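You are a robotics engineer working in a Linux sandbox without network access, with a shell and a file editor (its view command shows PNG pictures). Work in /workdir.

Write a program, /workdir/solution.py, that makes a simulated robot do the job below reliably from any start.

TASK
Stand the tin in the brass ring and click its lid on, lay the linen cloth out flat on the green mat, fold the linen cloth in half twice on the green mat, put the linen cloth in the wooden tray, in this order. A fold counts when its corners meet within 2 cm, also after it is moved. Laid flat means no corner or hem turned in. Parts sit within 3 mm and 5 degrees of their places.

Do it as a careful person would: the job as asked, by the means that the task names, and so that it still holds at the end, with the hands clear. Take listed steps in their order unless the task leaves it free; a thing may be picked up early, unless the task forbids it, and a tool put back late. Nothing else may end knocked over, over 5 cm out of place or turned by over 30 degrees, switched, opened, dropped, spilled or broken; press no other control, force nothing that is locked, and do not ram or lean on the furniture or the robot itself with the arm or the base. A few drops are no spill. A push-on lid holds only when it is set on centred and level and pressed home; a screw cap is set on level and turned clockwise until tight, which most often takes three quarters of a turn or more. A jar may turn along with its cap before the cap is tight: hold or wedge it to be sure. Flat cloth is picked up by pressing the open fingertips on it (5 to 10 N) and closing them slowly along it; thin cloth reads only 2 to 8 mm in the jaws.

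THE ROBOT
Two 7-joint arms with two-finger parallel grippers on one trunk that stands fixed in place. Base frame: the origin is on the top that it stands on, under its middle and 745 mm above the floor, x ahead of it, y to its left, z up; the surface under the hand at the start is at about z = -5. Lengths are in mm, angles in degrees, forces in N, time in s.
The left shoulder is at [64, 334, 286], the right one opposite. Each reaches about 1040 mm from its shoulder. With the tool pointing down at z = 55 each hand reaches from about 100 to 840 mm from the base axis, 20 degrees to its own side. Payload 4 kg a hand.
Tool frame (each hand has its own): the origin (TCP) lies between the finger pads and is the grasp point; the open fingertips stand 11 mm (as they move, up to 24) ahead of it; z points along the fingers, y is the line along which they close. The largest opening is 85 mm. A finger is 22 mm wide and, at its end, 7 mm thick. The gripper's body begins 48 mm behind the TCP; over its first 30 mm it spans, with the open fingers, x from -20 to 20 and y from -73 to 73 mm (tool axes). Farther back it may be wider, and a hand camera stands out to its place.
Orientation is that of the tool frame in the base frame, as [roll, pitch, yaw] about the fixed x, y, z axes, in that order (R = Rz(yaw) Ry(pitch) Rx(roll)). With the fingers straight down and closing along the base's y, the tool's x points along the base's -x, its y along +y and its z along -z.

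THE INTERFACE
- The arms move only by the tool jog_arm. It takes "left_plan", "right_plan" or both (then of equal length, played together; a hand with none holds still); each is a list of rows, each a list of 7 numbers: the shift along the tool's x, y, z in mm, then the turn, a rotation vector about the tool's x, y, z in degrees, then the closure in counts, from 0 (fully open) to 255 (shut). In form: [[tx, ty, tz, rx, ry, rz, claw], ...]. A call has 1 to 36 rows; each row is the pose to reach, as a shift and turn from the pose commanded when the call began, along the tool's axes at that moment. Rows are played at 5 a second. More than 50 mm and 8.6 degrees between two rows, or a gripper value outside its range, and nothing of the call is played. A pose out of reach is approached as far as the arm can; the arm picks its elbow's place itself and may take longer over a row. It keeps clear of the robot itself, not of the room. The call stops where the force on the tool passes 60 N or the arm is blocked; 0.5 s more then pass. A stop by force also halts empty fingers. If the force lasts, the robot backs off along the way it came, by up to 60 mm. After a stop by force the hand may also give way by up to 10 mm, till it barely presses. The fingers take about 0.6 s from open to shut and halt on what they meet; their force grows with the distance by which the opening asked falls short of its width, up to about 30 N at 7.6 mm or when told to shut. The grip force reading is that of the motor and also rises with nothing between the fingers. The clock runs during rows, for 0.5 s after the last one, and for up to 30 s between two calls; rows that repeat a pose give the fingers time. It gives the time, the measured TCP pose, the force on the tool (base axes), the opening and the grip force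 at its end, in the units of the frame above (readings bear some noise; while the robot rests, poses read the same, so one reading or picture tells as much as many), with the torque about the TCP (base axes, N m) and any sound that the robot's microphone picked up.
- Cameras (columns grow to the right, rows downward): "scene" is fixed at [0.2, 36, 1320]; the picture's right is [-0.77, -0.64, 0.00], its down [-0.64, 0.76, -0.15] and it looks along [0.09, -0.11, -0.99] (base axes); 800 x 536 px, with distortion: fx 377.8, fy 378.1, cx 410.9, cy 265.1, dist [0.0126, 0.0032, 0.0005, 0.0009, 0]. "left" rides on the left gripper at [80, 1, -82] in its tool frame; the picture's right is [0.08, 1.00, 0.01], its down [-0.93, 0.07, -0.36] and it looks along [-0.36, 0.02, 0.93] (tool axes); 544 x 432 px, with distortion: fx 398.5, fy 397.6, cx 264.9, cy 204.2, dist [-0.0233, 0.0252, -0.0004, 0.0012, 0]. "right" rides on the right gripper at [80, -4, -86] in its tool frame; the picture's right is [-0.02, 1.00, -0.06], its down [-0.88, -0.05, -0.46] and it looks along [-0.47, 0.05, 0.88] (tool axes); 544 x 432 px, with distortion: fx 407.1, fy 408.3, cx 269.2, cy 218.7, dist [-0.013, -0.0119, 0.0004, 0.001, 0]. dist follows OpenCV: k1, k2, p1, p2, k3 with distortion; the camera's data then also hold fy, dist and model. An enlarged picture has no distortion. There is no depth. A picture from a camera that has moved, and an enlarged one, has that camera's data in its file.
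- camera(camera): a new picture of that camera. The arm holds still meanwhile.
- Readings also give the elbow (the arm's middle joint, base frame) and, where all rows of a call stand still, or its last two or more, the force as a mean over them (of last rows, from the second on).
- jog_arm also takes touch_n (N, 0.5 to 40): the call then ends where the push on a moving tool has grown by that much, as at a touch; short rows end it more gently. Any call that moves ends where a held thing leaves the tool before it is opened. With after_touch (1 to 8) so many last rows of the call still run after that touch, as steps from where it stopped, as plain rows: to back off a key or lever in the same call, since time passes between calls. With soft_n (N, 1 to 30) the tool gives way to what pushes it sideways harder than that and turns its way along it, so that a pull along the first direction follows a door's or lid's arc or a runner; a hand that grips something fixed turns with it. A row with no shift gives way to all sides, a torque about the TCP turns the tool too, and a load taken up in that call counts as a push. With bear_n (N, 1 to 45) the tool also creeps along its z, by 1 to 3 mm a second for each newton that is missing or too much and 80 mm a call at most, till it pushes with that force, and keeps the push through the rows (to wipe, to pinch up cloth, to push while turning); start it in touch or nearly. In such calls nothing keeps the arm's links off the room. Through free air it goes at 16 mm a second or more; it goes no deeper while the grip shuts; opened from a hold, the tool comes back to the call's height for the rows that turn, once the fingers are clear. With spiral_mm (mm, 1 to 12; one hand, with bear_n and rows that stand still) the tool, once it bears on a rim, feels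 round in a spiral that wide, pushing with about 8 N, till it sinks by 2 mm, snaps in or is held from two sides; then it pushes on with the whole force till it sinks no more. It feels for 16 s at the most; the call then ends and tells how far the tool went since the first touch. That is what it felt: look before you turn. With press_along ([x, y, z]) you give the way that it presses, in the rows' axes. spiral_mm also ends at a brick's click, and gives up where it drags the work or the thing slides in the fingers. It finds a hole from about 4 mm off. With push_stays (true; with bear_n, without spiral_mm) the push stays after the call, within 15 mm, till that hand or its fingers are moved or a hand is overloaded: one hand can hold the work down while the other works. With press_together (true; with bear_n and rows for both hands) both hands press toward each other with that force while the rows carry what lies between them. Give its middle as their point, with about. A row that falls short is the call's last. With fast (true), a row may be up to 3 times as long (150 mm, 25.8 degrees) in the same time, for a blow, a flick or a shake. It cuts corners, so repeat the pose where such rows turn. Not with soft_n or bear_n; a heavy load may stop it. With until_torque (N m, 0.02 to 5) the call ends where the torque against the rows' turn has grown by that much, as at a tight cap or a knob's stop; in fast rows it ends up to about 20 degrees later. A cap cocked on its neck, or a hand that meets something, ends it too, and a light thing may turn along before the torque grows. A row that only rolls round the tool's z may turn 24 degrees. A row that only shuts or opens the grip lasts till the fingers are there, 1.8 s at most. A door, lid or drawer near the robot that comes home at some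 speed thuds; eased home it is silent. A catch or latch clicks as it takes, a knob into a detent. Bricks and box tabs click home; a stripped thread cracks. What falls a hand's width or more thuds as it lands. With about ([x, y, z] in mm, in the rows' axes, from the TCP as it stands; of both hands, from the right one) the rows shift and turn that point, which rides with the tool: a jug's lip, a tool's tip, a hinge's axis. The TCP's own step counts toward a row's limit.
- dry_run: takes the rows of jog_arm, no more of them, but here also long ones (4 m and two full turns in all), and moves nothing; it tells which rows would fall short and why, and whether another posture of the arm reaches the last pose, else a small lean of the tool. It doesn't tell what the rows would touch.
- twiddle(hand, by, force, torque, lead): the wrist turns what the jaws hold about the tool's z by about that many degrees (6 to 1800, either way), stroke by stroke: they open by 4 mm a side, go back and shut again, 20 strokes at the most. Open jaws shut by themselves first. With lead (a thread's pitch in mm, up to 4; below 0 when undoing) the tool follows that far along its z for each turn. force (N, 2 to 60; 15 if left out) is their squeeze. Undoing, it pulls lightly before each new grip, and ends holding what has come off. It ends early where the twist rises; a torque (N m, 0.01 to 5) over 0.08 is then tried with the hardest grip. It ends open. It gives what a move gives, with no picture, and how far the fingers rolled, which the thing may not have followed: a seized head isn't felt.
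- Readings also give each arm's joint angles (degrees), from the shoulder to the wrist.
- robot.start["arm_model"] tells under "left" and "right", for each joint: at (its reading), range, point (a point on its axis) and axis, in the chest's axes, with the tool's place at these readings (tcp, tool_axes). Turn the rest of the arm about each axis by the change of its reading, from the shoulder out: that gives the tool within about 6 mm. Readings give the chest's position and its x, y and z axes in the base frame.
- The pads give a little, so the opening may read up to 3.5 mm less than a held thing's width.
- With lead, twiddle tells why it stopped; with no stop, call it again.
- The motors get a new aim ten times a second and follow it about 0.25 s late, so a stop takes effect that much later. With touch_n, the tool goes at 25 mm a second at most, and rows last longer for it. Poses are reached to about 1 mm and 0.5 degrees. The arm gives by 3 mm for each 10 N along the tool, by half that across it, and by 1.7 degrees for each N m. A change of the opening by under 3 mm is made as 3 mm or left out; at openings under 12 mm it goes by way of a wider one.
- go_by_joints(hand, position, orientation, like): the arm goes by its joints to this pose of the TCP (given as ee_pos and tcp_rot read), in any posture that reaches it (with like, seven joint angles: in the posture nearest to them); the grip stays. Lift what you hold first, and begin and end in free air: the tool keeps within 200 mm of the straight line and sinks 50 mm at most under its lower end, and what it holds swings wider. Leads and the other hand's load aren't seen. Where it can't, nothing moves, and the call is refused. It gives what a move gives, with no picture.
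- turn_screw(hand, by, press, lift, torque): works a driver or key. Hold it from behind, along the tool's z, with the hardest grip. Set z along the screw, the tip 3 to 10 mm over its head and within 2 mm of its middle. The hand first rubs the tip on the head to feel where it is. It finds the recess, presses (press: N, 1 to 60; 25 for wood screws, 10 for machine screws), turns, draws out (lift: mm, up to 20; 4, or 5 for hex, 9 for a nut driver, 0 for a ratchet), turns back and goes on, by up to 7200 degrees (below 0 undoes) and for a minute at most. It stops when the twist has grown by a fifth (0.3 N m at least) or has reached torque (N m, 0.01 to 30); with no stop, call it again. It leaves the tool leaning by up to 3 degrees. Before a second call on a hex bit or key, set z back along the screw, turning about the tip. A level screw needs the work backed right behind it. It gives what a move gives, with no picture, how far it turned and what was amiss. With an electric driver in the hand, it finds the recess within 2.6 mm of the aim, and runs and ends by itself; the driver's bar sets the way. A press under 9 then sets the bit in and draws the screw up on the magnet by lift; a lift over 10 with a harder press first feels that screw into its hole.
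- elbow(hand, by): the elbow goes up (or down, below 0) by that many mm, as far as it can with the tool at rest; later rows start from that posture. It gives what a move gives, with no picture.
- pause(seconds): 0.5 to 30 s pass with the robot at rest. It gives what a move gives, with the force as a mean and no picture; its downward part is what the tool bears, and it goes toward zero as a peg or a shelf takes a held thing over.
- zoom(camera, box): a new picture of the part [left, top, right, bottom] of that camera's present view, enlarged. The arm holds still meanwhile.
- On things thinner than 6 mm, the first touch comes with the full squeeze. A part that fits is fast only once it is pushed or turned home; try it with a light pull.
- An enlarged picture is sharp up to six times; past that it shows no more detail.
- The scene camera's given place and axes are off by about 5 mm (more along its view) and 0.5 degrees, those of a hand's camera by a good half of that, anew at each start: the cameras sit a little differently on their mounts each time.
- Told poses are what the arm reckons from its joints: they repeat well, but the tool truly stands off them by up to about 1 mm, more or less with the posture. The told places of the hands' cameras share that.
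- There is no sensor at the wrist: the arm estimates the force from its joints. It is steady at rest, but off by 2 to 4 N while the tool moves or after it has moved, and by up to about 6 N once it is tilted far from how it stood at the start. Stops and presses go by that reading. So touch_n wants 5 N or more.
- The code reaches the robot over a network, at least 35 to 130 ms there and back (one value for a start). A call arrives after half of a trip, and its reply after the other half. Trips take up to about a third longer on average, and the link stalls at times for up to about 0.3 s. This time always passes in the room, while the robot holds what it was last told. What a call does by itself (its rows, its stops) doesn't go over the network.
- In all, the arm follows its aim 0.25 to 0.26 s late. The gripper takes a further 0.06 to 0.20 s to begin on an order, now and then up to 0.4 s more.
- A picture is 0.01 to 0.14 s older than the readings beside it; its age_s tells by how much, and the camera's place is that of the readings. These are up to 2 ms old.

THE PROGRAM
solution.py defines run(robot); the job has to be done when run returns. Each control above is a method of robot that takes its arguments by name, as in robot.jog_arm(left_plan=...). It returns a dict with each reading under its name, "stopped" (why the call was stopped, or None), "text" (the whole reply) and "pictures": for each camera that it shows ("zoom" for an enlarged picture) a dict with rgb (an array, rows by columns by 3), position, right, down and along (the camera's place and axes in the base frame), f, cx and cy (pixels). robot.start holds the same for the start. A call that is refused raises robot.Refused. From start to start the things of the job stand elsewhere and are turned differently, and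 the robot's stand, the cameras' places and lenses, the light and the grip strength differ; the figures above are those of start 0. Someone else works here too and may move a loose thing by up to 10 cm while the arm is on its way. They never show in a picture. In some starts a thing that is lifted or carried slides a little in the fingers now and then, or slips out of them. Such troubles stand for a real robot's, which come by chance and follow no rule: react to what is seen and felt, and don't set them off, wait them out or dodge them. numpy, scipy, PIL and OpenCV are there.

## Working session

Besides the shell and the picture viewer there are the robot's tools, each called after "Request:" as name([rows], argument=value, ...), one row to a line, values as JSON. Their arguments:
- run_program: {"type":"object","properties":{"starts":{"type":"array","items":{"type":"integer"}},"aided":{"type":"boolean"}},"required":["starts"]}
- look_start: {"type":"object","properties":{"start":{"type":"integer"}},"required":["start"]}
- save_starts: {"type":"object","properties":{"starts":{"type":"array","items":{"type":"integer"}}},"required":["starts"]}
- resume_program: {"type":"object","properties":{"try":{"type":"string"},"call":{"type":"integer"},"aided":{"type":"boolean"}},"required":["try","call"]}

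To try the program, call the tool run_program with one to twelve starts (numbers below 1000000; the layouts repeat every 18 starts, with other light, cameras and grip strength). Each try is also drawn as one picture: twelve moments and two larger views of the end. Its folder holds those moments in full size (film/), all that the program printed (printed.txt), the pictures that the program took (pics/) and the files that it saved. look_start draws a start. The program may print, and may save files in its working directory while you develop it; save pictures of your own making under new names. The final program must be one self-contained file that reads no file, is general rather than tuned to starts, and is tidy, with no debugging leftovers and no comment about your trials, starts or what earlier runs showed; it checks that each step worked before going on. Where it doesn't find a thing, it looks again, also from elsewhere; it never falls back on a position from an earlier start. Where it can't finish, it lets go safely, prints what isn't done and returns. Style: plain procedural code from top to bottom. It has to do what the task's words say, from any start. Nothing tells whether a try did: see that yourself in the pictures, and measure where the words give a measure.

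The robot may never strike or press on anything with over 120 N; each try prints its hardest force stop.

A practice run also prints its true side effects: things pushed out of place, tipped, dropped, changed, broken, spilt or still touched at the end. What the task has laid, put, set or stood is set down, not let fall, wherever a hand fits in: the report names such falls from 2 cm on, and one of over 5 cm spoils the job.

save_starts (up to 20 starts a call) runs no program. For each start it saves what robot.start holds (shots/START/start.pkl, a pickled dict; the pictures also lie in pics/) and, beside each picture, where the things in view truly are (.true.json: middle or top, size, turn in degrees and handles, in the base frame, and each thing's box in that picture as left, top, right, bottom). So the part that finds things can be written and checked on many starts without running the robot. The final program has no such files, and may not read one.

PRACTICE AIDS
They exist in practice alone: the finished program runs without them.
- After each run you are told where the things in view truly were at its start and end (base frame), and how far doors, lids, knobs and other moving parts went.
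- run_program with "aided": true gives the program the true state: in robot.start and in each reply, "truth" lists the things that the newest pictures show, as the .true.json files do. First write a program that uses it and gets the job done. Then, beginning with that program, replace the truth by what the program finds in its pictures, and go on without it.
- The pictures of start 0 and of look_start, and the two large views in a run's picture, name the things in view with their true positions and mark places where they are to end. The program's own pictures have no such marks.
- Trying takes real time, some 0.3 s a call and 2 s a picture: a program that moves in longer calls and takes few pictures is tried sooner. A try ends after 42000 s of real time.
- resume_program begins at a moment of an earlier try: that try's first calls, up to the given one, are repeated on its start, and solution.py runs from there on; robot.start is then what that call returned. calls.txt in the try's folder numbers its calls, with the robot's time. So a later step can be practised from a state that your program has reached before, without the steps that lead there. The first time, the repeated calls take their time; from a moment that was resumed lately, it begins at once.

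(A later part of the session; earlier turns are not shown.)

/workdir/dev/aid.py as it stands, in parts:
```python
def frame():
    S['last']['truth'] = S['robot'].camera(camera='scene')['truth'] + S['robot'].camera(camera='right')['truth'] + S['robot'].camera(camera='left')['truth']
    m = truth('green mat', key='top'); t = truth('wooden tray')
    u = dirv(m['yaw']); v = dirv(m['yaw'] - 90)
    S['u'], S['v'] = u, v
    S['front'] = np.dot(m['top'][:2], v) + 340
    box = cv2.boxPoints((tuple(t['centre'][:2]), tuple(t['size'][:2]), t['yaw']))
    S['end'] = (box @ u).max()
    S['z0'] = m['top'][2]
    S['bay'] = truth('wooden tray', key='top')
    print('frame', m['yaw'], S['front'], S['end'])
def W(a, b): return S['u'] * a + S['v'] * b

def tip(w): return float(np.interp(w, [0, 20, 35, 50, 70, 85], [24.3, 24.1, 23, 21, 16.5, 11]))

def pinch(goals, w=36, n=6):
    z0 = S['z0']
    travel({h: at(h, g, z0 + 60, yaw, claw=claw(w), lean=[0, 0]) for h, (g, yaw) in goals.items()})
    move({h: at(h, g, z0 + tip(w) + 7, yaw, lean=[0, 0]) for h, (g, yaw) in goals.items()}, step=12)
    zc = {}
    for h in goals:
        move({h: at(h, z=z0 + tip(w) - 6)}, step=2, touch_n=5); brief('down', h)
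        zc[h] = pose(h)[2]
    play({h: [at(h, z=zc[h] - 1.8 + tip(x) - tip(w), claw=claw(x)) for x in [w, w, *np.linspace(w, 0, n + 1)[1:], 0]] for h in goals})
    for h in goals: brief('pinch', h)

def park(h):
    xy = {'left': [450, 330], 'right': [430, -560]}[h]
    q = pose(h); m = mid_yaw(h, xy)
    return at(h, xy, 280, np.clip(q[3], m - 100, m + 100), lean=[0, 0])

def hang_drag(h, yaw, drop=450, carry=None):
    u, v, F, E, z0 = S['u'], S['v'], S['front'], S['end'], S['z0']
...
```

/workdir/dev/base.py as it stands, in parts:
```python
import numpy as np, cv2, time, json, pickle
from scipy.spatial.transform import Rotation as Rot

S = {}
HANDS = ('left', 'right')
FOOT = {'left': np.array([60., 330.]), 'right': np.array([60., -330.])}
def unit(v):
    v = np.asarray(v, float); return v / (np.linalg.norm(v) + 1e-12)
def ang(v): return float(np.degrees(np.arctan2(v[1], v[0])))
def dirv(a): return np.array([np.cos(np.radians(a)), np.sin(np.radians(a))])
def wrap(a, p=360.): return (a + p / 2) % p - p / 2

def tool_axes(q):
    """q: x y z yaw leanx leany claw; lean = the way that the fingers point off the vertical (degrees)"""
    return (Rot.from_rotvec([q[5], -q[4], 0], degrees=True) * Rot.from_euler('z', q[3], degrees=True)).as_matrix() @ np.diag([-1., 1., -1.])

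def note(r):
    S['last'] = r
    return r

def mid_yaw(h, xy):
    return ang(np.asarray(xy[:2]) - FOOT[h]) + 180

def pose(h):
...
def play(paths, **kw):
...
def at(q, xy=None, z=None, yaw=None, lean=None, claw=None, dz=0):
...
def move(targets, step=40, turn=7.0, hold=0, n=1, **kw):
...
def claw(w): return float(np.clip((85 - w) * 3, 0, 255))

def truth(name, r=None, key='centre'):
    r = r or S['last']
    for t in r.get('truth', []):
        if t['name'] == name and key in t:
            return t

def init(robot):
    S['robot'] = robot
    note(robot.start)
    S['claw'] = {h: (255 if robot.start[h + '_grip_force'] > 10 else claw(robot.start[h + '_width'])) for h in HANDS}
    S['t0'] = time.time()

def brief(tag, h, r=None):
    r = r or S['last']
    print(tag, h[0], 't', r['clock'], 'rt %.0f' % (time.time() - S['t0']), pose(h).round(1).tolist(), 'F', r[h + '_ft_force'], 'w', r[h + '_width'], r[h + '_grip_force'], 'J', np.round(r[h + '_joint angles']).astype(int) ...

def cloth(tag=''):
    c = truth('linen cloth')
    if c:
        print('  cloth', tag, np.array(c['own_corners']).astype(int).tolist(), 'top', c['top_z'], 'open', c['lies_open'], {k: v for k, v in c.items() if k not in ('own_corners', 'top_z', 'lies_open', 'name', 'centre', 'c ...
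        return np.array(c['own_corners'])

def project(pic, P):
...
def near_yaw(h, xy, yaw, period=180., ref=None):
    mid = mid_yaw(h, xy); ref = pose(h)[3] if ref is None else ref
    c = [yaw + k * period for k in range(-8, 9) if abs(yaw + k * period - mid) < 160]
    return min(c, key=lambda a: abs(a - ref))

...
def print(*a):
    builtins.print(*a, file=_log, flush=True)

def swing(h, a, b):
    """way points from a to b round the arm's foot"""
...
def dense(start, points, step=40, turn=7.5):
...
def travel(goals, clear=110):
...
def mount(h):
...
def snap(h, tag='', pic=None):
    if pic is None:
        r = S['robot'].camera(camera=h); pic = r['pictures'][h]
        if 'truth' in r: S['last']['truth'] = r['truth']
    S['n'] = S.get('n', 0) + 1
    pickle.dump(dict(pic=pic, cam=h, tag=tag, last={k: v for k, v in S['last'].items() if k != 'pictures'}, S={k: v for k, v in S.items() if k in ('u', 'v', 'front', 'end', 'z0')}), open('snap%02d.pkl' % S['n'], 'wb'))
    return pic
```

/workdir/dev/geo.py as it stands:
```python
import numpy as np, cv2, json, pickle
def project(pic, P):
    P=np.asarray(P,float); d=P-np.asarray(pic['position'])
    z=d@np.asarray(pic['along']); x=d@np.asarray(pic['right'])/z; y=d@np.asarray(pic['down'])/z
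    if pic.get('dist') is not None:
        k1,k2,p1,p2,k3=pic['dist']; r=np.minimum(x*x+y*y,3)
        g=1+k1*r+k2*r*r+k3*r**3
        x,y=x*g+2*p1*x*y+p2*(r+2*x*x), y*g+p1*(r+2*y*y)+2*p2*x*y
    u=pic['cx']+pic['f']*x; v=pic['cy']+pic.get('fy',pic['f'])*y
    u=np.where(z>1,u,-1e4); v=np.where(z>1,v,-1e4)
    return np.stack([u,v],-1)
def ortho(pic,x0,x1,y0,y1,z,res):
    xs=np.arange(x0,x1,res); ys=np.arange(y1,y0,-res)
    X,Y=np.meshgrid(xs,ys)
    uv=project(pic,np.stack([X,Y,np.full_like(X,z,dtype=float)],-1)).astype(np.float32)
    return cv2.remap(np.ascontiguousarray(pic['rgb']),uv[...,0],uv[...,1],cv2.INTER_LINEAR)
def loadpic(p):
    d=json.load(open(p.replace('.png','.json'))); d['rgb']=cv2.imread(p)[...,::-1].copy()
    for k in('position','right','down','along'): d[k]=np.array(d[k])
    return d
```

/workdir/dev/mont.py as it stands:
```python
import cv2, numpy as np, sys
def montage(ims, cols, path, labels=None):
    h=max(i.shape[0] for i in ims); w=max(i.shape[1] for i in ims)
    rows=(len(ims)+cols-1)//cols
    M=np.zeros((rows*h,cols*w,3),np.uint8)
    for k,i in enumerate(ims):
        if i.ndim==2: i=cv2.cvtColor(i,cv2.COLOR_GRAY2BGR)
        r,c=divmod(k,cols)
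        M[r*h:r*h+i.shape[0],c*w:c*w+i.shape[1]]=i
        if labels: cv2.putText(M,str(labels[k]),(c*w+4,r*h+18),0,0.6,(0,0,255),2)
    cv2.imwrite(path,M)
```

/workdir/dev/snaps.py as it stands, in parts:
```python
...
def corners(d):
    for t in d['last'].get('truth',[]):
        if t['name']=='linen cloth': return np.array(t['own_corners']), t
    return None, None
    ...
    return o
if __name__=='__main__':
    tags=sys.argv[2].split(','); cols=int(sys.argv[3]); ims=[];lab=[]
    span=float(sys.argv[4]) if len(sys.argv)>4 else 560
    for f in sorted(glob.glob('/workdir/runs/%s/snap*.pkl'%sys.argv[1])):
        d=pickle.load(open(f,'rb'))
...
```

View /workdir/out/m1.png

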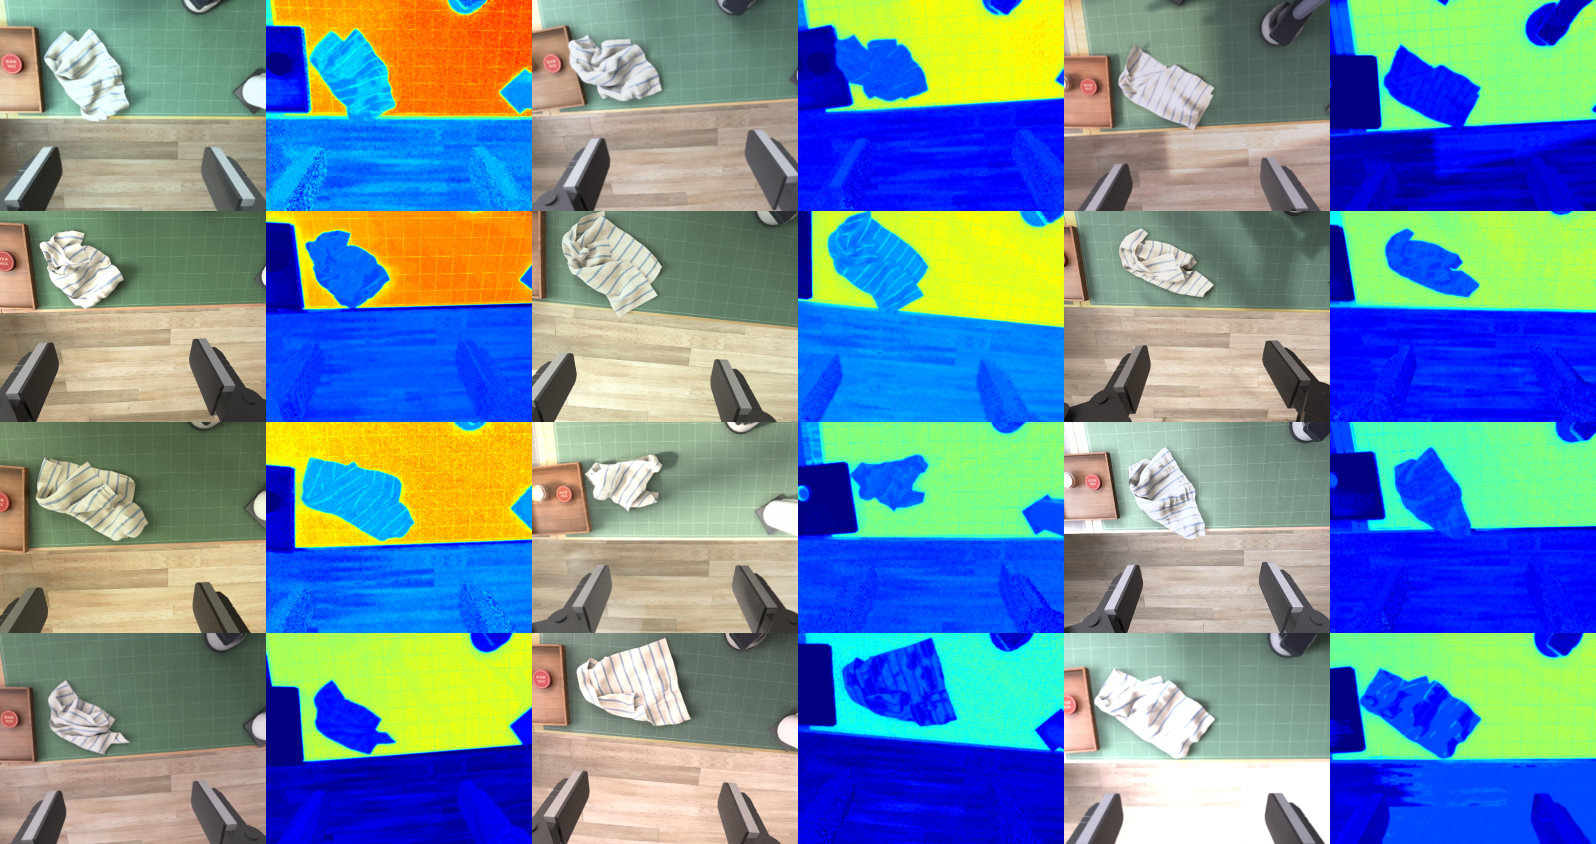

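```bash
cd /workdir; cat > dev/vis.py <<'E'
MAP_LOW, MAP_SIZE = np.array([-100., -700.]), (900, 1100)
GRID = np.stack(np.meshgrid(np.arange(MAP_SIZE[0]), np.arange(MAP_SIZE[1])), -1) + MAP_LOW

def on_plane(pic, P, z):
    P = np.asarray(P, float); c = np.asarray(pic['position'])
    return (c + (P - c) * ((c[2] - z) / np.maximum(c[2] - P[..., 2], 20))[..., None])[..., :2]

def plan_view(pic, z):
    coarse = GRID[2::5, 2::5]
    uv = project(pic, np.dstack([coarse, np.full(coarse.shape[:2], z)])).astype(np.float32)
    uv = cv2.resize(uv, MAP_SIZE, interpolation=cv2.INTER_LINEAR)
    rows, cols = pic['rgb'].shape[:2]
    seen = (uv[..., 0] > 1) & (uv[..., 0] < cols - 2) & (uv[..., 1] > 1) & (uv[..., 1] < rows - 2)
    return cv2.remap(np.float32(pic['rgb']), uv, None, cv2.INTER_LINEAR), seen

def fill(mask, pts, value):
    cv2.fillConvexPoly(mask, cv2.convexHull(np.int32(np.round(np.clip(np.asarray(pts) - MAP_LOW, -9000, 9000)))), value)

def circle(c, r, z):
    return [[*(np.asarray(c[:2]) + r * dirv(a)), z] for a in range(0, 360, 20)]

def disc(r): return cv2.getStructuringElement(cv2.MORPH_ELLIPSE, (2 * r + 1, 2 * r + 1))

def open_mat(pic, hand):
    m = np.zeros(MAP_SIZE[::-1], np.uint8); z0 = S['z0']
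    fill(m, S['mat'], 1)
    fill(m, on_plane(pic, [[*p, z0 + dz] for p in S['tray'] for dz in (0, 26)], z0), 0)
    fill(m, on_plane(pic, circle([0, 0], 58, z0) + circle([-60, 0], 58, z0) + circle([10, 0], 62, z0 + 90) + circle([-30, 0], 40, 350), z0), 0)
    for h in HANDS:
        fill(m, on_plane(pic, circle(FOOT[h], 76, z0) + circle(FOOT[h], 62, 330), z0), 0)
    if hand:
        q = pose(hand); R = tool_axes(q)
        for s in (-1, 1):
            fill(m, on_plane(pic, [q[:3] + R @ [x, s * y, z] for x in (-15, 15) for y in (39, 66) for z in (-50, 14)], z0), 0)
    return cv2.erode(m, disc(4)) > 0

def tints(rgb, blur):
    L = np.log(cv2.GaussianBlur(np.float32(rgb), (0, 0), blur) + 8)
    return L[..., 1] - .65 * L[..., 0] - .35 * L[..., 2], L[..., 2] - L[..., 0]

def outline(mask):
    c = max(cv2.findContours(np.uint8(mask), cv2.RETR_EXTERNAL, cv2.CHAIN_APPROX_NONE)[0], key=len)[:, 0].astype(float)
    if cv2.contourArea(np.float32(c), True) < 0: c = c[::-1]
    c = ndi.gaussian_filter1d(c, 1.2, axis=0, mode='wrap')
    c = np.vstack([c, c[:1]])
    s = np.r_[0, np.cumsum(np.linalg.norm(np.diff(c, axis=0), axis=1))]
    t = np.arange(0, s[-1], 1.)
    return np.c_[np.interp(t, s, c[:, 0]), np.interp(t, s, c[:, 1])] + MAP_LOW

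def line_fit(pts):
    c = pts.mean(0); _, sv, vt = np.linalg.svd(pts - c, full_matrices=False)
    d = vt[0] * np.sign(vt[0] @ (pts[-1] - pts[0]) + 1e-9)
    return c, d, sv[1] / np.sqrt(len(pts))

def cross(a, b): return a[..., 0] * b[..., 1] - a[..., 1] * b[..., 0]

def find_cloth(pic, hand):
    rgb, seen = plan_view(pic, S['z0'] + 2)
    free = seen & open_mat(pic, hand)
    green, blue = tints(rgb, 1.0)
    if free.sum() < 5000: return None
    g = green[free]; hi = np.percentile(g, 90)
    g = np.clip(g, hi - .45, hi); cut = hi - .12
    for _ in range(8):
        if not (g < cut).any(): return None
        cut = (np.median(g[g < cut]) + np.median(g[g >= cut])) / 2
    m = cv2.morphologyEx(np.uint8(free & (green < cut)), cv2.MORPH_OPEN, disc(2))
    n, lab, st, _ = cv2.connectedComponentsWithStats(cv2.erode(m, disc(7)))
    if n < 2: return None
    core = np.uint8(lab == 1 + np.argmax(st[1:, 4]))
    if core.sum() < 3000: return None
    n, lab = cv2.connectedComponents(m & cv2.dilate(core, disc(30)))
    mask = ndi.binary_fill_holes(lab == np.median(lab[core > 0]))
    edge = outline(mask)
    ij = np.int32(np.round(edge - MAP_LOW))
    cut_off = cv2.erode(np.uint8(free), disc(3))[ij[:, 1], ij[:, 0]] == 0
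    inner = cv2.erode(np.uint8(mask), disc(4)) > 0
    b = cv2.GaussianBlur(blue, (0, 0), 1.0)
    grad = (cv2.Sobel(b, cv2.CV_32F, 1, 0) + 1j * cv2.Sobel(b, cv2.CV_32F, 0, 1)) * inner
    cl = dict(rgb=rgb, mask=mask, edge=edge, cut_off=cut_off, area=float(mask.sum()), middle=GRID[mask].mean(0), stripes=-grad ** 2, blue=blue)
    cl['tips'] = find_tips(cl)
    return cl

def stripe_way(cl, p, r):
    i, j = np.int32(np.round(p - MAP_LOW)); w = np.s_[max(j - r, 0):j + r + 1, max(i - r, 0):i + r + 1]
    s = cl['stripes'][w][np.linalg.norm(GRID[w] - p, axis=-1) < r]
    return np.degrees(np.angle(s.sum())) / 2, abs(s.sum()) / (np.abs(s).sum() + 1e-9)

def find_tips(cl):
    e = cl['edge']; n = len(e)
    a, b = np.roll(e, 3, 0) - np.roll(e, 16, 0), np.roll(e, -16, 0) - np.roll(e, -3, 0)
    bend = np.degrees(np.arctan2(cross(a, b), (a * b).sum(1)))
    a, b = e - np.roll(e, 9, 0), np.roll(e, -9, 0) - e
    sharp = np.degrees(np.arctan2(cross(a, b), (a * b).sum(1)))
    tips = []
    for i in np.flatnonzero((sharp == ndi.maximum_filter1d(sharp, 25, mode='wrap')) & (bend > 35)):
        (c1, d1, r1), (c2, d2, r2) = [line_fit(e[(i + s * np.arange(4, 34)) % n]) for s in (1, -1)]
        opening = np.degrees(np.arctan2(cross(d1, d2), d1 @ d2)) % 360
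        if opening > 300: opening = 0
        inward = dirv(ang(d1) + opening / 2)
        way, sure = stripe_way(cl, e[i] + inward * 12, 30)
        skew = max(abs(wrap(ang(d) - way, 90)) for d in (d1, d2))
        point = c1 + d1 * cross(c2 - c1, d2) / (cross(d1, d2) + 1e-9)
        blunt = np.linalg.norm(point - e[i])
        cost = ((opening - 90) / 18) ** 2 + (skew / 14) ** 2 + (max(r1, r2) / 1.3) ** 2 + (max(blunt - 2, 0) / 2.5) ** 2 + ((1 - sure) / .35) ** 2
        cut = cl['cut_off'][(i + np.arange(-8, 9)) % n].any()
        tips.append(dict(i=i, at=point if blunt < 5 else e[i], inward=inward, opening=opening, skew=skew, rough=max(r1, r2), blunt=blunt, sure=sure,
                         cut=cut, corner=0. if cut else float(np.exp(-cost / 2)), hand=int(abs(wrap(ang(d1) - way, 180)) < 45)))
    return tips
E
sed -i 's/^from scipy.spatial.transform import Rotation as Rot/from scipy.spatial.transform import Rotation as Rot\nfrom scipy import ndimage as ndi/' dev/base.py
cat > dev/t2.py <<'E'
from snaps import *
import os; os.chdir('/tmp')
G={}; exec(open('/workdir/dev/base.py').read()+open('/workdir/dev/vis.py').read(),G); S=G['S']
def setup(f):
    d=pickle.load(open(f,'rb')); S.update(d['S']); S['last']=d['last']; S['claw']={'left':0,'right':0}
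    if 'mat' not in d['S']:
        st=int(f.split('start')[1].split('/')[0]); T=sum([json.load(open(f'/workdir/shots/{st}/pics/000_{c}.true.json'))['things'] for c in('scene','left','right')],[])
        m=[t for t in T if t['name']=='green mat'][0]; t=T[0]
        S['mat']=cv2.boxPoints((tuple(m['top'][:2]),tuple(m['size']),m['yaw'])); S['tray']=cv2.boxPoints((tuple(t['centre'][:2]),tuple(t['size'][:2]),t['yaw']))
    return d
def pict(d,cl,size=400,span=520):
    C,_=corners(d); LOW=G['MAP_LOW']
    o=np.uint8(cl['rgb'][...,::-1]).copy()
    f=lambda p:tuple(int(x) for x in np.round(p-LOW))
    for p,c in zip(cl['edge'][::4],cl['cut_off'][::4]): cv2.circle(o,f(p),0,(0,0,255) if c else (0,0,0),1)
    if C is not None:
        for p in G['on_plane'](d['pic'],C,S['z0']+2): cv2.circle(o,f(p),7,(255,0,255),2)
    for t in cl['tips']:
        cv2.line(o,f(t['at']),f(t['at']-t['inward']*(8+40*t['corner'])),(0,0,255) if t['hand'] else (0,255,255),2)
    o=cv2.getRectSubPix(o,(span,span),tuple(float(x) for x in (cl['edge'].max(0)+cl['edge'].min(0))/2-LOW))[::-1]
    return cv2.resize(o,(size,size),interpolation=cv2.INTER_AREA)
if __name__=='__main__':
    rows=[];ims=[];lab=[]
    tags=sys.argv[2].split(','); cols=int(sys.argv[3])
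    for f in sorted(glob.glob('/workdir/runs/%s/snap*.pkl'%sys.argv[1])):
        d=setup(f)
        if d['tag'] not in tags: continue
        cl=G['find_cloth'](d['pic'],d['cam']); C,tt=corners(d)
        if cl is None: print(f,'none'); continue
        P=G['on_plane'](d['pic'],C,S['z0']+2)
        for t in cl['tips']: rows.append((t['corner'],np.linalg.norm(P-t['at'],axis=1).min()))
        ims.append(pict(d,cl,1600//cols)); lab.append(f.split('start')[1].replace('/snap',' ')[:-4]+' %.2f'%tt['lies_open'])
    rows=np.array(rows)
    for a,b in((0,.02),(.02,.1),(.1,.3),(.3,.5),(.5,.7),(.7,1.1)):
        r=rows[(rows[:,0]>=a)&(rows[:,0]<b)]; print(a,b,len(r),(r[:,1]<12).sum())
    k=slice(*[int(x) for x in sys.argv[4].split(':')]) if len(sys.argv)>4 else slice(None)
    montage(ims[k],cols,'/workdir/out/m1.png',lab[k])
E
cd dev; time python3 t2.py '005*' free,held 5 5:30
```

```text
0 0.02 370 42
0.02 0.1 24 9
0.1 0.3 22 6
0.3 0.5 21 13
0.5 0.7 18 11
0.7 1.1 24 17
real	0m8.192s
user	0m8.285s
sys	0m0.329s
```

View /workdir/out/m1.png

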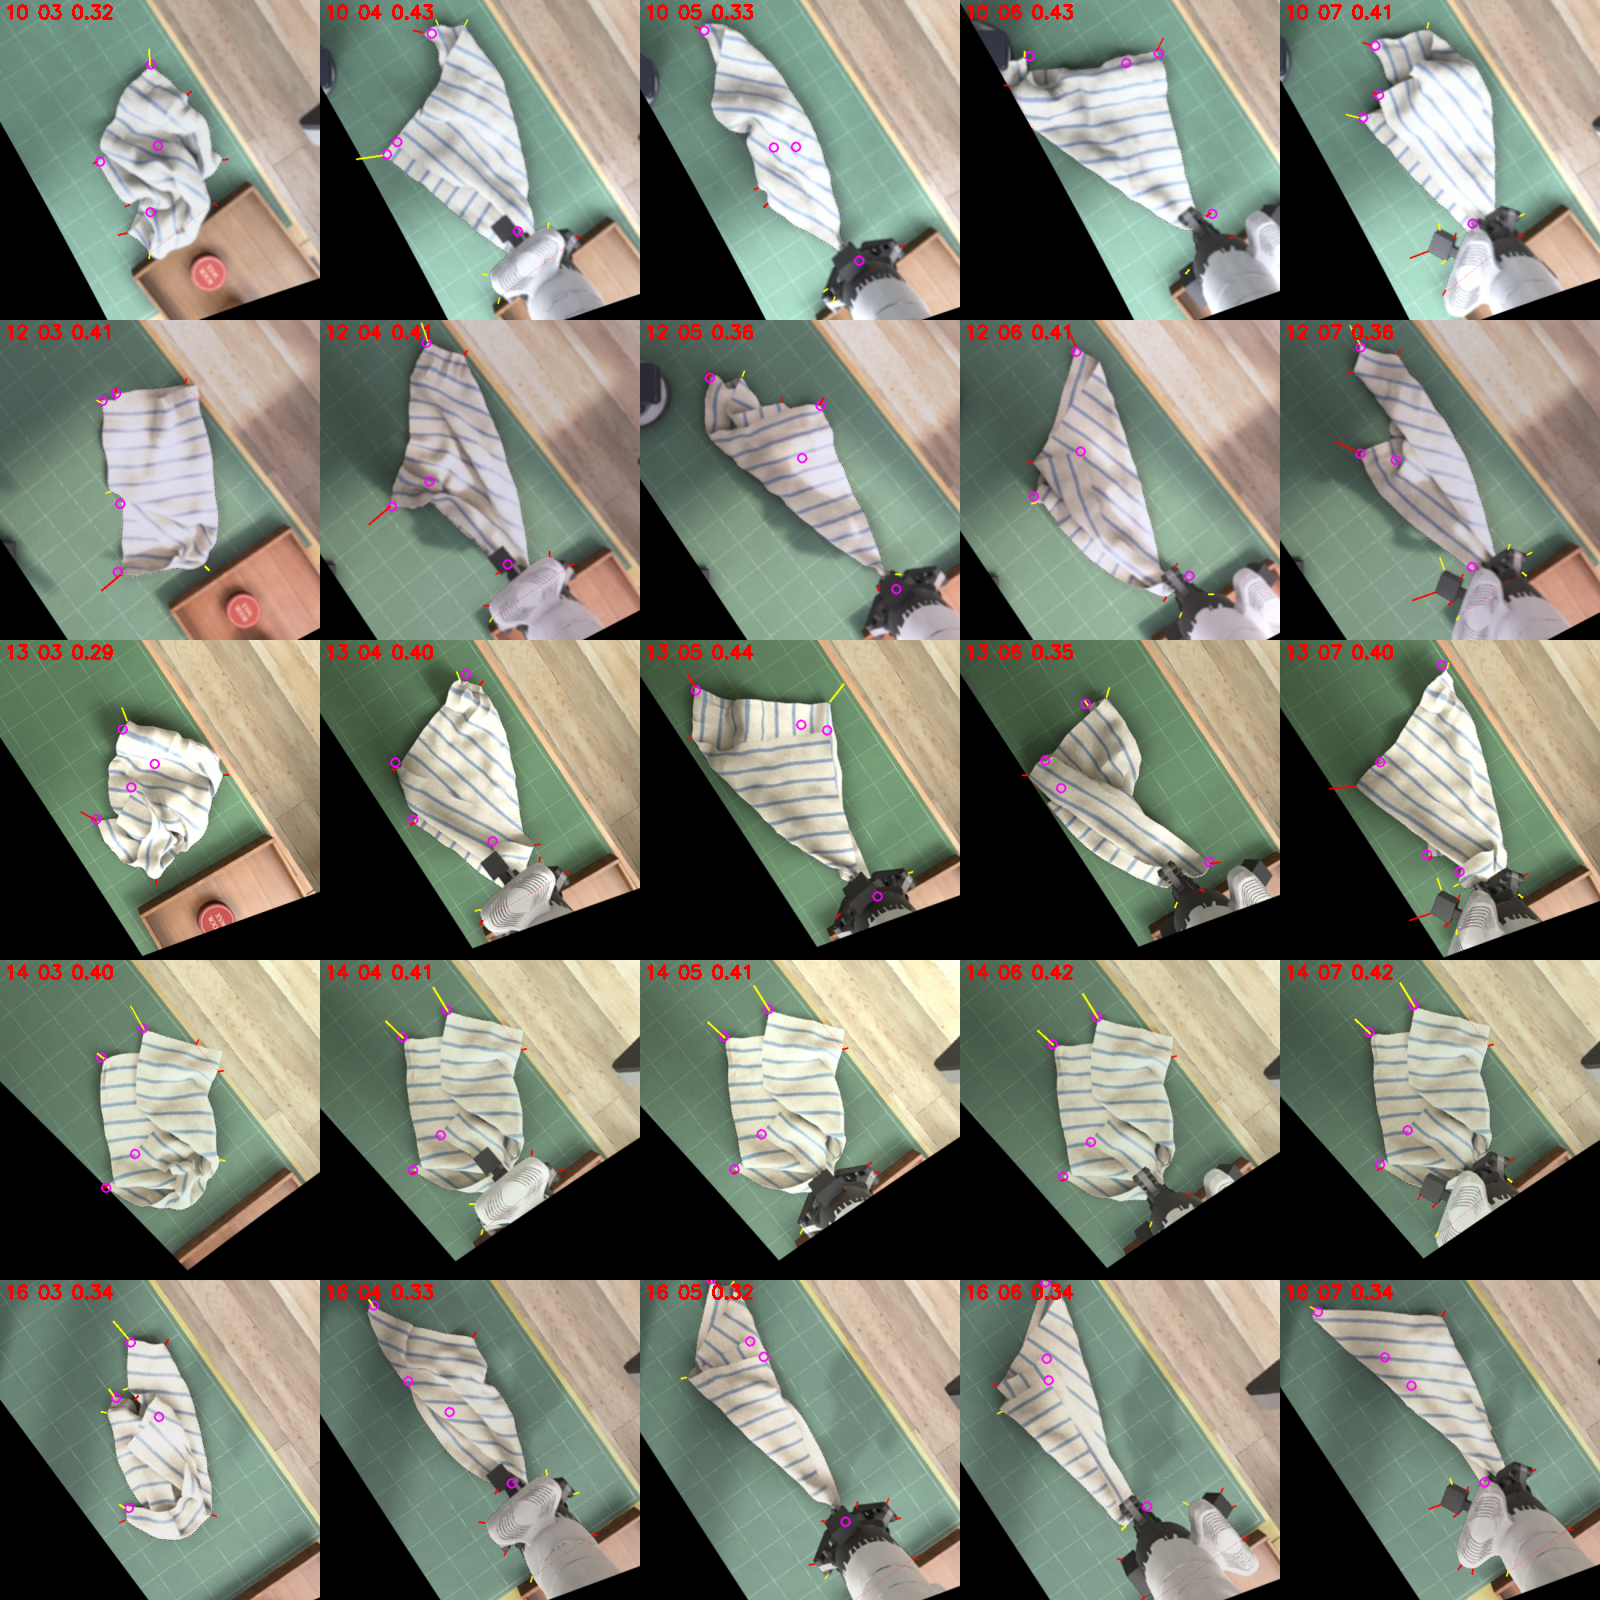

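```bash
cd /workdir; cat >> dev/base.py <<'E'

def wrist(q): return q[:3] - 309.5 * tool_axes(q)[:, 2]

def posture(h, q):
    """joint angles with the elbow straight up, or None"""
    w = wrist(q) - [*FOOT[h], 286]; R = tool_axes(q)
    d = np.linalg.norm(w); a, b = 421., 314.5
    if not a - b < d < a + b: return None
    az = ang(w)
    j4 = 180 - np.degrees(np.arccos((a * a + b * b - d * d) / (2 * a * b)))
    j2 = np.degrees(np.arctan2(np.hypot(w[0], w[1]), w[2]) - np.arccos((a * a + d * d - b * b) / (2 * a * d)))
    M = Rot.from_euler('ZY', [az, j2 + j4], degrees=True).inv() * Rot.from_matrix(R @ np.diag([-1, -1, 1]))
    j5, j6, j7 = M.as_euler('ZYZ', degrees=True)
    s = -1 if h == 'left' else 1
    return np.array([s * az, j2, 0, j4, -s * j5, j6, -s * j7])

def in_reach(h, q, spare=15):
    j = posture(h, q)
    return j is not None and 12 < j[3] < 142 and 8 < j[5] < 113 and abs(j[6]) < 175 - spare and abs(j[4]) < 150

def jump(h, q):
    if pose(h)[2] < S['z0'] + 130: move({h: at(h, z=S['z0'] + 140)})
    try:
        r = note(S['robot'].go_by_joints(hand=h, position=[float(x) for x in q[:3]], orientation=[float(x) for x in Rot.from_matrix(tool_axes(q)).as_euler('xyz', degrees=True)], like=[float(x) for x in posture(h, q)]))
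        if r['stopped']: print('   jump', r['stopped'])
    except S['robot'].Refused as e:
        print('   refused', e); travel({h: q})

def eased(path, start, n=5):
    a = np.array([start] * (n - 1) + list(path) + [path[-1]] * (n - 1))
    return [a[i:i + n].mean(0) for i in range(len(a) - n + 1)]

def together(targets, step=40, turn=7.0):
    cur = {h: pose(h) for h in targets}
    paths = {h: [] for h in targets}
    for k in range(max(map(len, targets.values()))):
        nxt = {h: t[min(k, len(t) - 1)] for h, t in targets.items()}
        m = max(len(dense(cur[h], [nxt[h]], step, turn)) for h in targets)
        for h in targets:
            paths[h] += [cur[h] + (nxt[h] - cur[h]) * (i + 1) / m for i in range(m)]
        cur = nxt
    return paths

def carry(targets, step=40, turn=7.0, **kw):
    return play({h: eased(p, pose(h)) for h, p in together(targets, step, turn).items()}, **kw)

def view_pose(h, xy, height, yaw):
    m = mount(h)
    ray = unit(m['along'] - .12 * m['down'])
    q = np.array([0, 0, 0, yaw, 0, 0, 0.])
    d = tool_axes(q) @ ray
    q[4:6] = -unit(d[:2]) * np.degrees(np.arccos(-d[2]))
    q[:3] = np.array([xy[0], xy[1], S['z0'] + height]) - tool_axes(q) @ m['position']
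    return q
E
python3 - <<'E'
s=open('/workdir/dev/aid.py').read()
s=s.replace("    S['z0'] = m['top'][2]\n","    S['z0'] = m['top'][2]; S['tray'] = box; S['mat'] = cv2.boxPoints((tuple(m['top'][:2]), tuple(m['size']), m['yaw']))\n")
s=s[:s.index('def pinch')]+'''
def park(h):
    xy = {'left': [450, 330], 'right': [430, -560]}[h]
    q = pose(h); m = mid_yaw(h, xy)
    return at(h, xy, 200, np.clip(q[3], m - 100, m + 100), lean=[0, 0])
'''
open('/workdir/dev/aid.py','w').write(s)
E
cat > dev/cl.py <<'E'
def tip_pose(xy, z, yaw, lean, w):
    """pose with the fingertips at xy, z over the mat"""
    q = np.array([0, 0, 0, yaw, *lean, claw(w)], float)
    R = tool_axes(q)
    q[:3] = np.array([xy[0], xy[1], S['z0'] + z + 11 * abs(R[2, 0]) + (w / 2 + 7) * abs(R[2, 1])]) - R[:, 2] * tip(w)
    return q

def hand_clear(h, q):
    R = tool_axes(q)
    for p, r in (([0, 0, -60], 50), ([0, 35, -60], 30), ([0, -35, -60], 30), ([85, 0, -90], 32), ([55, 0, -160], 50), ([0, 0, -250], 50)):
        c = q[:3] + R @ p
        if np.linalg.norm(c[:2] - [15, 0]) < r + 58 or any(np.linalg.norm(c[:2] - f) < r + 62 for f in FOOT.values()): return False
    return True

def hold_pose(h, xy, z, yaw):
    for lean in range(0, 36, 2):
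        q = tip_pose(xy, z, yaw, unit(FOOT[h] - xy) * lean, 0)
        j = posture(h, q)
        if j is not None and j[3] < 141: return q
    return tip_pose(xy, z, yaw, [0, 0], 0)

def pinch_poses(h, xy, yaw, w):
    out = []
    for k in range(-3, 4):
        y = yaw + 180 * k
        if abs(y - mid_yaw(h, xy)) > 160: continue
        side = dirv(y) * np.sign(dirv(y) @ (FOOT[h] - xy))
        for lean in range(0, 26, 2):
            q = tip_pose(xy, 0, y, side * lean, w)
            if in_reach(h, q):
                if hand_clear(h, q): out.append(q)
                break
    return out

def seg_dist(p, a, b):
    return np.linalg.norm(p - a - (b - a) * np.clip((p - a) @ (b - a) / ((b - a) @ (b - a)), 0, 1))

def arms_apart(ql, qr):
    w = {'left': wrist(ql)[:2], 'right': wrist(qr)[:2]}
    arm = min(seg_dist(FOOT['left'] + (w['left'] - FOOT['left']) * t, FOOT['right'], w['right']) for t in np.linspace(.3, 1, 15))
    balls = [[(q[:3] + tool_axes(q) @ p, r) for p, r in (([0, 30, -60], 40), ([0, -30, -60], 40), ([85, 0, -90], 32), ([55, 0, -160], 50), ([0, 0, -200], 50))] for q in (ql, qr)]
    return arm > 135 and min(np.linalg.norm(a - b) - r - s for a, r in balls[0] for b, s in balls[1]) > 25

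def pinch(goals, n=6, press=2.0):
    z0 = S['z0']
    order = sorted(goals, key=lambda h: h != 'right')
    for h in order: jump(h, at(goals[h], z=z0 + 130))
    move({h: [at(q, dz=40), at(q, dz=20), at(q, dz=7)] for h, q in goals.items()}, step=25)
    for h in goals:
        move({h: at(goals[h], dz=-7)}, step=2, touch_n=5); brief('down', h)
    paths = {}
    for h, q in goals.items():
        w = 85 - q[6] / 3
        paths[h] = [at(h, dz=tip(x) - tip(w) - press, claw=claw(x)) for x in [w, w, *np.linspace(w, 0, n + 1)[1:], 0]]
    play(paths)
    for h in goals: brief('pinch', h)

def hem_profile(cl):
    e = cl['edge']; ij = np.int32(np.round(e - MAP_LOW))
    s = cl['stripes']; f = lambda a: cv2.GaussianBlur(np.float32(a), (0, 0), 10)[ij[:, 1], ij[:, 0]]
    way = f(s.real) + 1j * f(s.imag)
    t = np.roll(e, -10, 0) - np.roll(e, 10, 0)
    skew = wrap(np.degrees(np.arctan2(t[:, 1], t[:, 0]) - np.angle(way) / 2), 90)
    return np.exp(-(skew / 12) ** 2 / 2)

def grip_options(h, t, mode):
    out = []
    depth = 30 if t['opening'] > 60 else 24
    for turn in (0, 90, 45, -45):
        for q in pinch_poses(h, t['at'] + t['inward'] * depth, ang(t['inward']) + mode + turn, 34):
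            out.append((.15 * (turn != 0) + np.linalg.norm(q[4:6]) / 100, q))
    return out

def choose_pair(cl, mode, before=None):
    hem = hem_profile(cl); n = len(hem); best = []
    tips = [t for t in cl['tips'] if not t['cut']]
    for a in tips:
        for b in tips:
            d = np.linalg.norm(a['at'] - b['at'])
            if d < 170: continue
            i, m = (a['i'], (b['i'] - a['i']) % n) if (b['i'] - a['i']) % n < n / 2 else (b['i'], (a['i'] - b['i']) % n)
            quality = hem[(i + np.arange(m)) % n].mean() * np.clip((d / m - .8) / .15, 0, 1)
            score = min(d, 320) / 300 * (.5 + 1.5 * quality) + .7 * (a['corner'] + b['corner']) - max(d - 350, 0) / 60
            if before is not None and all(np.linalg.norm(before - t['at'], axis=1).min() < 60 for t in (a, b)): score -= 1.2
            best.append((score, a, b, quality))
    top = None
    for score, a, b, quality in sorted(best, key=lambda x: -x[0]):
        if top and score < top[0]: break
        turn = wrap(ang(S['u']) - ang(a['at'] - b['at']))
        for h, t in (('left', a), ('right', b)):
            if h not in t: t[h] = grip_options(h, t, mode)
        for cl_, ql in a['left']:
            for cr, qr in b['right']:
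                s = score - cl_ - cr - abs(turn) / 400 - (abs(ql[3] + turn - 120) + abs(qr[3] + turn - 190)) / 3000
                if (top is None or s > top[0]) and -15 < ql[3] + turn < 255 and 50 < qr[3] + turn < 320 and arms_apart(ql, qr):
                    top = (s, ql, qr, turn, a, b, quality)
    return top

def tip_xy(q): return (q[:3] + tool_axes(q)[:, 2] * 24)[:2]

def pair_pose(mid, axis, span, z, yaws):
    return {h: hold_pose(h, mid + s * dirv(axis) * span / 2, z, yaws[h] + axis) for h, s in zip(HANDS, (1, -1))}

def seq(poses): return {h: [p[h] for p in poses] for h in HANDS}

def look_cloth(tag='free'):
    if np.linalg.norm(pose('left')[:2] - park('left')[:2]) > 50: travel({'left': park('left'), 'right': at('right', z=max(pose('right')[2], 140), claw=0)})
    jump('right', view_pose('right', S['mid'], 560, ang(-S['v']) % 360))
    if S['claw']['right'] > 0: move({'right': at('right', claw=0)})
    pic = snap('right', tag); cloth(tag)
    return find_cloth(pic, 'right')

def spread(cl, mode, before):
    u, v, F, z0 = S['u'], S['v'], S['front'], S['z0']
    top = choose_pair(cl, mode, before)
    if top is None:
        print('no pair'); return drag_one(cl, mode)
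    s, ql, qr, turn, a, b, quality = top
    print('pair %.2f' % s, a['at'].round(), b['at'].round(), 'c %.2f %.2f q %.2f turn %.0f' % (a['corner'], b['corner'], quality, turn))
    pinch({'left': ql, 'right': qr})
    pl, pr = tip_xy(ql), tip_xy(qr); axis = ang(u) - turn; span = np.linalg.norm(pl - pr); mid = (pl + pr) / 2
    yaws = {'left': ql[3] - axis, 'right': qr[3] - axis}
    uc = S['mid'] @ u; air = W(uc, F - 200)
    carry(seq([pair_pose(mid, axis, span - 6, 40, yaws), pair_pose(mid, axis, span - 10, 150, yaws)] + [pair_pose(mid + (air - mid) * t, axis + turn * t, span - 10, 150 + 190 * min(1, 1.5 * t), yaws) for t in np.linspace(0, 1, 7)[1:]]))
    for h in HANDS: brief('up', h)
    axis += turn
    if min(S['last'][h + '_width'] for h in HANDS) > .4:
        move(pair_pose(air, axis, min(span + 160, 420), 340, yaws), step=2.4, touch_n=5)
        for h in HANDS: brief('taut', h)
        print('span', round(span), end := round(np.linalg.norm(tip_xy(pose('left')) - tip_xy(pose('right'))))); cloth('taut')
        span = end - 8
    carry(seq([pair_pose(W(uc, F - b), axis, span, z, yaws) for b, z in ((200, 339), (320, 335), (310, 300), (90, 50), (45, 22))]), step=30)
    for h in HANDS: brief('laid', h)
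    cloth('laid')
    move({h: at(h, claw=claw(40)) for h in HANDS}, n=3, hold=1)
    return np.array([tip_xy(pose(h)) for h in HANDS])

def drag_out(h):
    u, v, F, z0 = S['u'], S['v'], S['front'], S['z0']
    a, b = W(S['mid'] @ u + 270, F - 140), W(S['mid'] @ u - 150, F - 160)
    q = pose(h); top = at(q, z=z0 + 420)
    yaw = np.clip(q[3], 140, 300) if h == 'right' else np.clip(q[3], 0, 240)
    carry({h: [at(q, dz=60), top] + swing(h, top, at(top, a, yaw=yaw, lean=[0, 0]))}, 45)
    carry({h: [at(h, b + u * 60, z=70), at(h, b, z=z0 + 40)]}, step=35); brief('dragged', h)
    move({h: at(h, claw=claw(50))})

def drag_one(cl, mode):
    opts = [(t['corner'] + np.linalg.norm(t['at'] - cl['middle']) / 200 - c - .3 * (h == 'left'), h, q) for t in cl['tips'] if not t['cut'] for h in HANDS for c, q in grip_options(h, t, mode)]
    s, h, q = max(opts, key=lambda x: x[0])
    if h == 'left': travel({'right': park('right')})
    pinch({h: q}); drag_out(h)
E
cat > dev/e5.py <<'E'
def run(robot):
    import os
    st = int(os.getcwd().split('start')[-1]); mode = 90 * (st % 2)
    init(robot); frame()
    C = cloth(); z0 = S['z0']; cen = np.array(truth('linen cloth')['centre'])
    u, v, F, E = S['u'], S['v'], S['front'], S['end']
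    S['mid'] = W(max(E + 200, -330), F - 170)
    jump('left', park('left')); brief('park', 'left'); print(posture('left', pose('left')).round())
    g = C[1, :2] + unit(cen[:2] - C[1, :2]) * 25
    pinch({'right': tip_pose(g, 0, near_yaw('right', g, ang(cen[:2] - g) + mode, ref=180), [0, 0], 44)}); print(posture('right', pose('right')).round())
    drag_out('right')
    before = None
    for i in range(5):
        cl = look_cloth()
        before = spread(cl, mode, before)
    look_cloth(); brief('end', 'right')
E
cat dev/base.py dev/vis.py dev/aid.py dev/cl.py dev/e5.py > solution.py
cd /tmp; python3 - <<'E'
import pickle,sys,time
sys.path.insert(0,'/workdir/dev')
import t2
G=t2.G; exec(open('/workdir/dev/aid.py').read()+open('/workdir/dev/cl.py').read(),G); S=G['S']
import glob, numpy as np
for f in sorted(glob.glob('/workdir/runs/005*/snap03.pkl'))[:6]:
    d=t2.setup(f); print(G['posture']('left',G['pose']('left')).round(), np.round(d['last']['left_joint angles']))
    cl=G['find_cloth'](d['pic'],d['cam']); t=time.time(); top=G['choose_pair'](cl,0); print(round(time.time()-t,2), top and (top[0],top[1].round(),top[2].round(),top[3]))
E
```

```text
[ 39.  12.   0.  62. -12. 107.  94.] [ 42.  12.   4.  62. -13. 107.  95.]
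0.03 (np.float64(1.4229437788733554), array([376.,  57.,  16., 110.,  -0.,   0., 153.]), array([ 300., -140.,   16.,  134.,   -0.,    0.,  153.]), 63.37640081740386)
[ 52.  19.   0.  52. -12. 109.  91.] [ 46.  19.  -9.  52.  -9. 109.  89.]
0.04 (np.float64(1.0664234920710893), array([335., -73.,  22., 184.,  -0.,  -0., 153.]), array([ 422., -199.,   22.,  184.,   -0.,   -0.,  153.]), -4.573140191930861)
[ 50.  27.   0.  41. -14. 112.  87.] [ 49.  28.  -2.  41. -12. 112.  87.]
0.04 (np.float64(1.867995233370769), array([281., -71.,  16., 152.,  -0.,   0., 153.]), array([ 309., -317.,   17.,  220.,   -3.,   -3.,  153.]), 31.844420206842415)
[ 50.  28.   0.  38. -13. 115.  92.] [ 55.  28.  14.  38. -20. 117.  96.]
0.05 (np.float64(0.6123795301187398), array([ 347., -102.,   22.,  113.,   -0.,    0.,  153.]), array([ 381., -302.,   22.,   93.,    0.,   -0.,  153.]), 22.748737819702853)
[ 43.  36.   0.  28. -13. 118.  89.] [ 38.  38. -19.  27.   0. 117.  84.]
0.04 (np.float64(1.0217655108260548), array([411., -77.,  17.,  75.,   0.,   0., 153.]), array([ 489., -259.,   17.,  170.,   -0.,    0.,  153.]), 8.955231076173618)
[ 44.  37.   0.  26. -12. 118.  93.] [ 39.  39. -18.  25.   1. 117.  88.]
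0.04 (np.float64(1.1238929017721098), array([375., -56.,  14., 130.,  -0.,   0., 153.]), array([ 464., -307.,   14.,  157.,   -0.,    0.,  153.]), 9.455899666060702)
```

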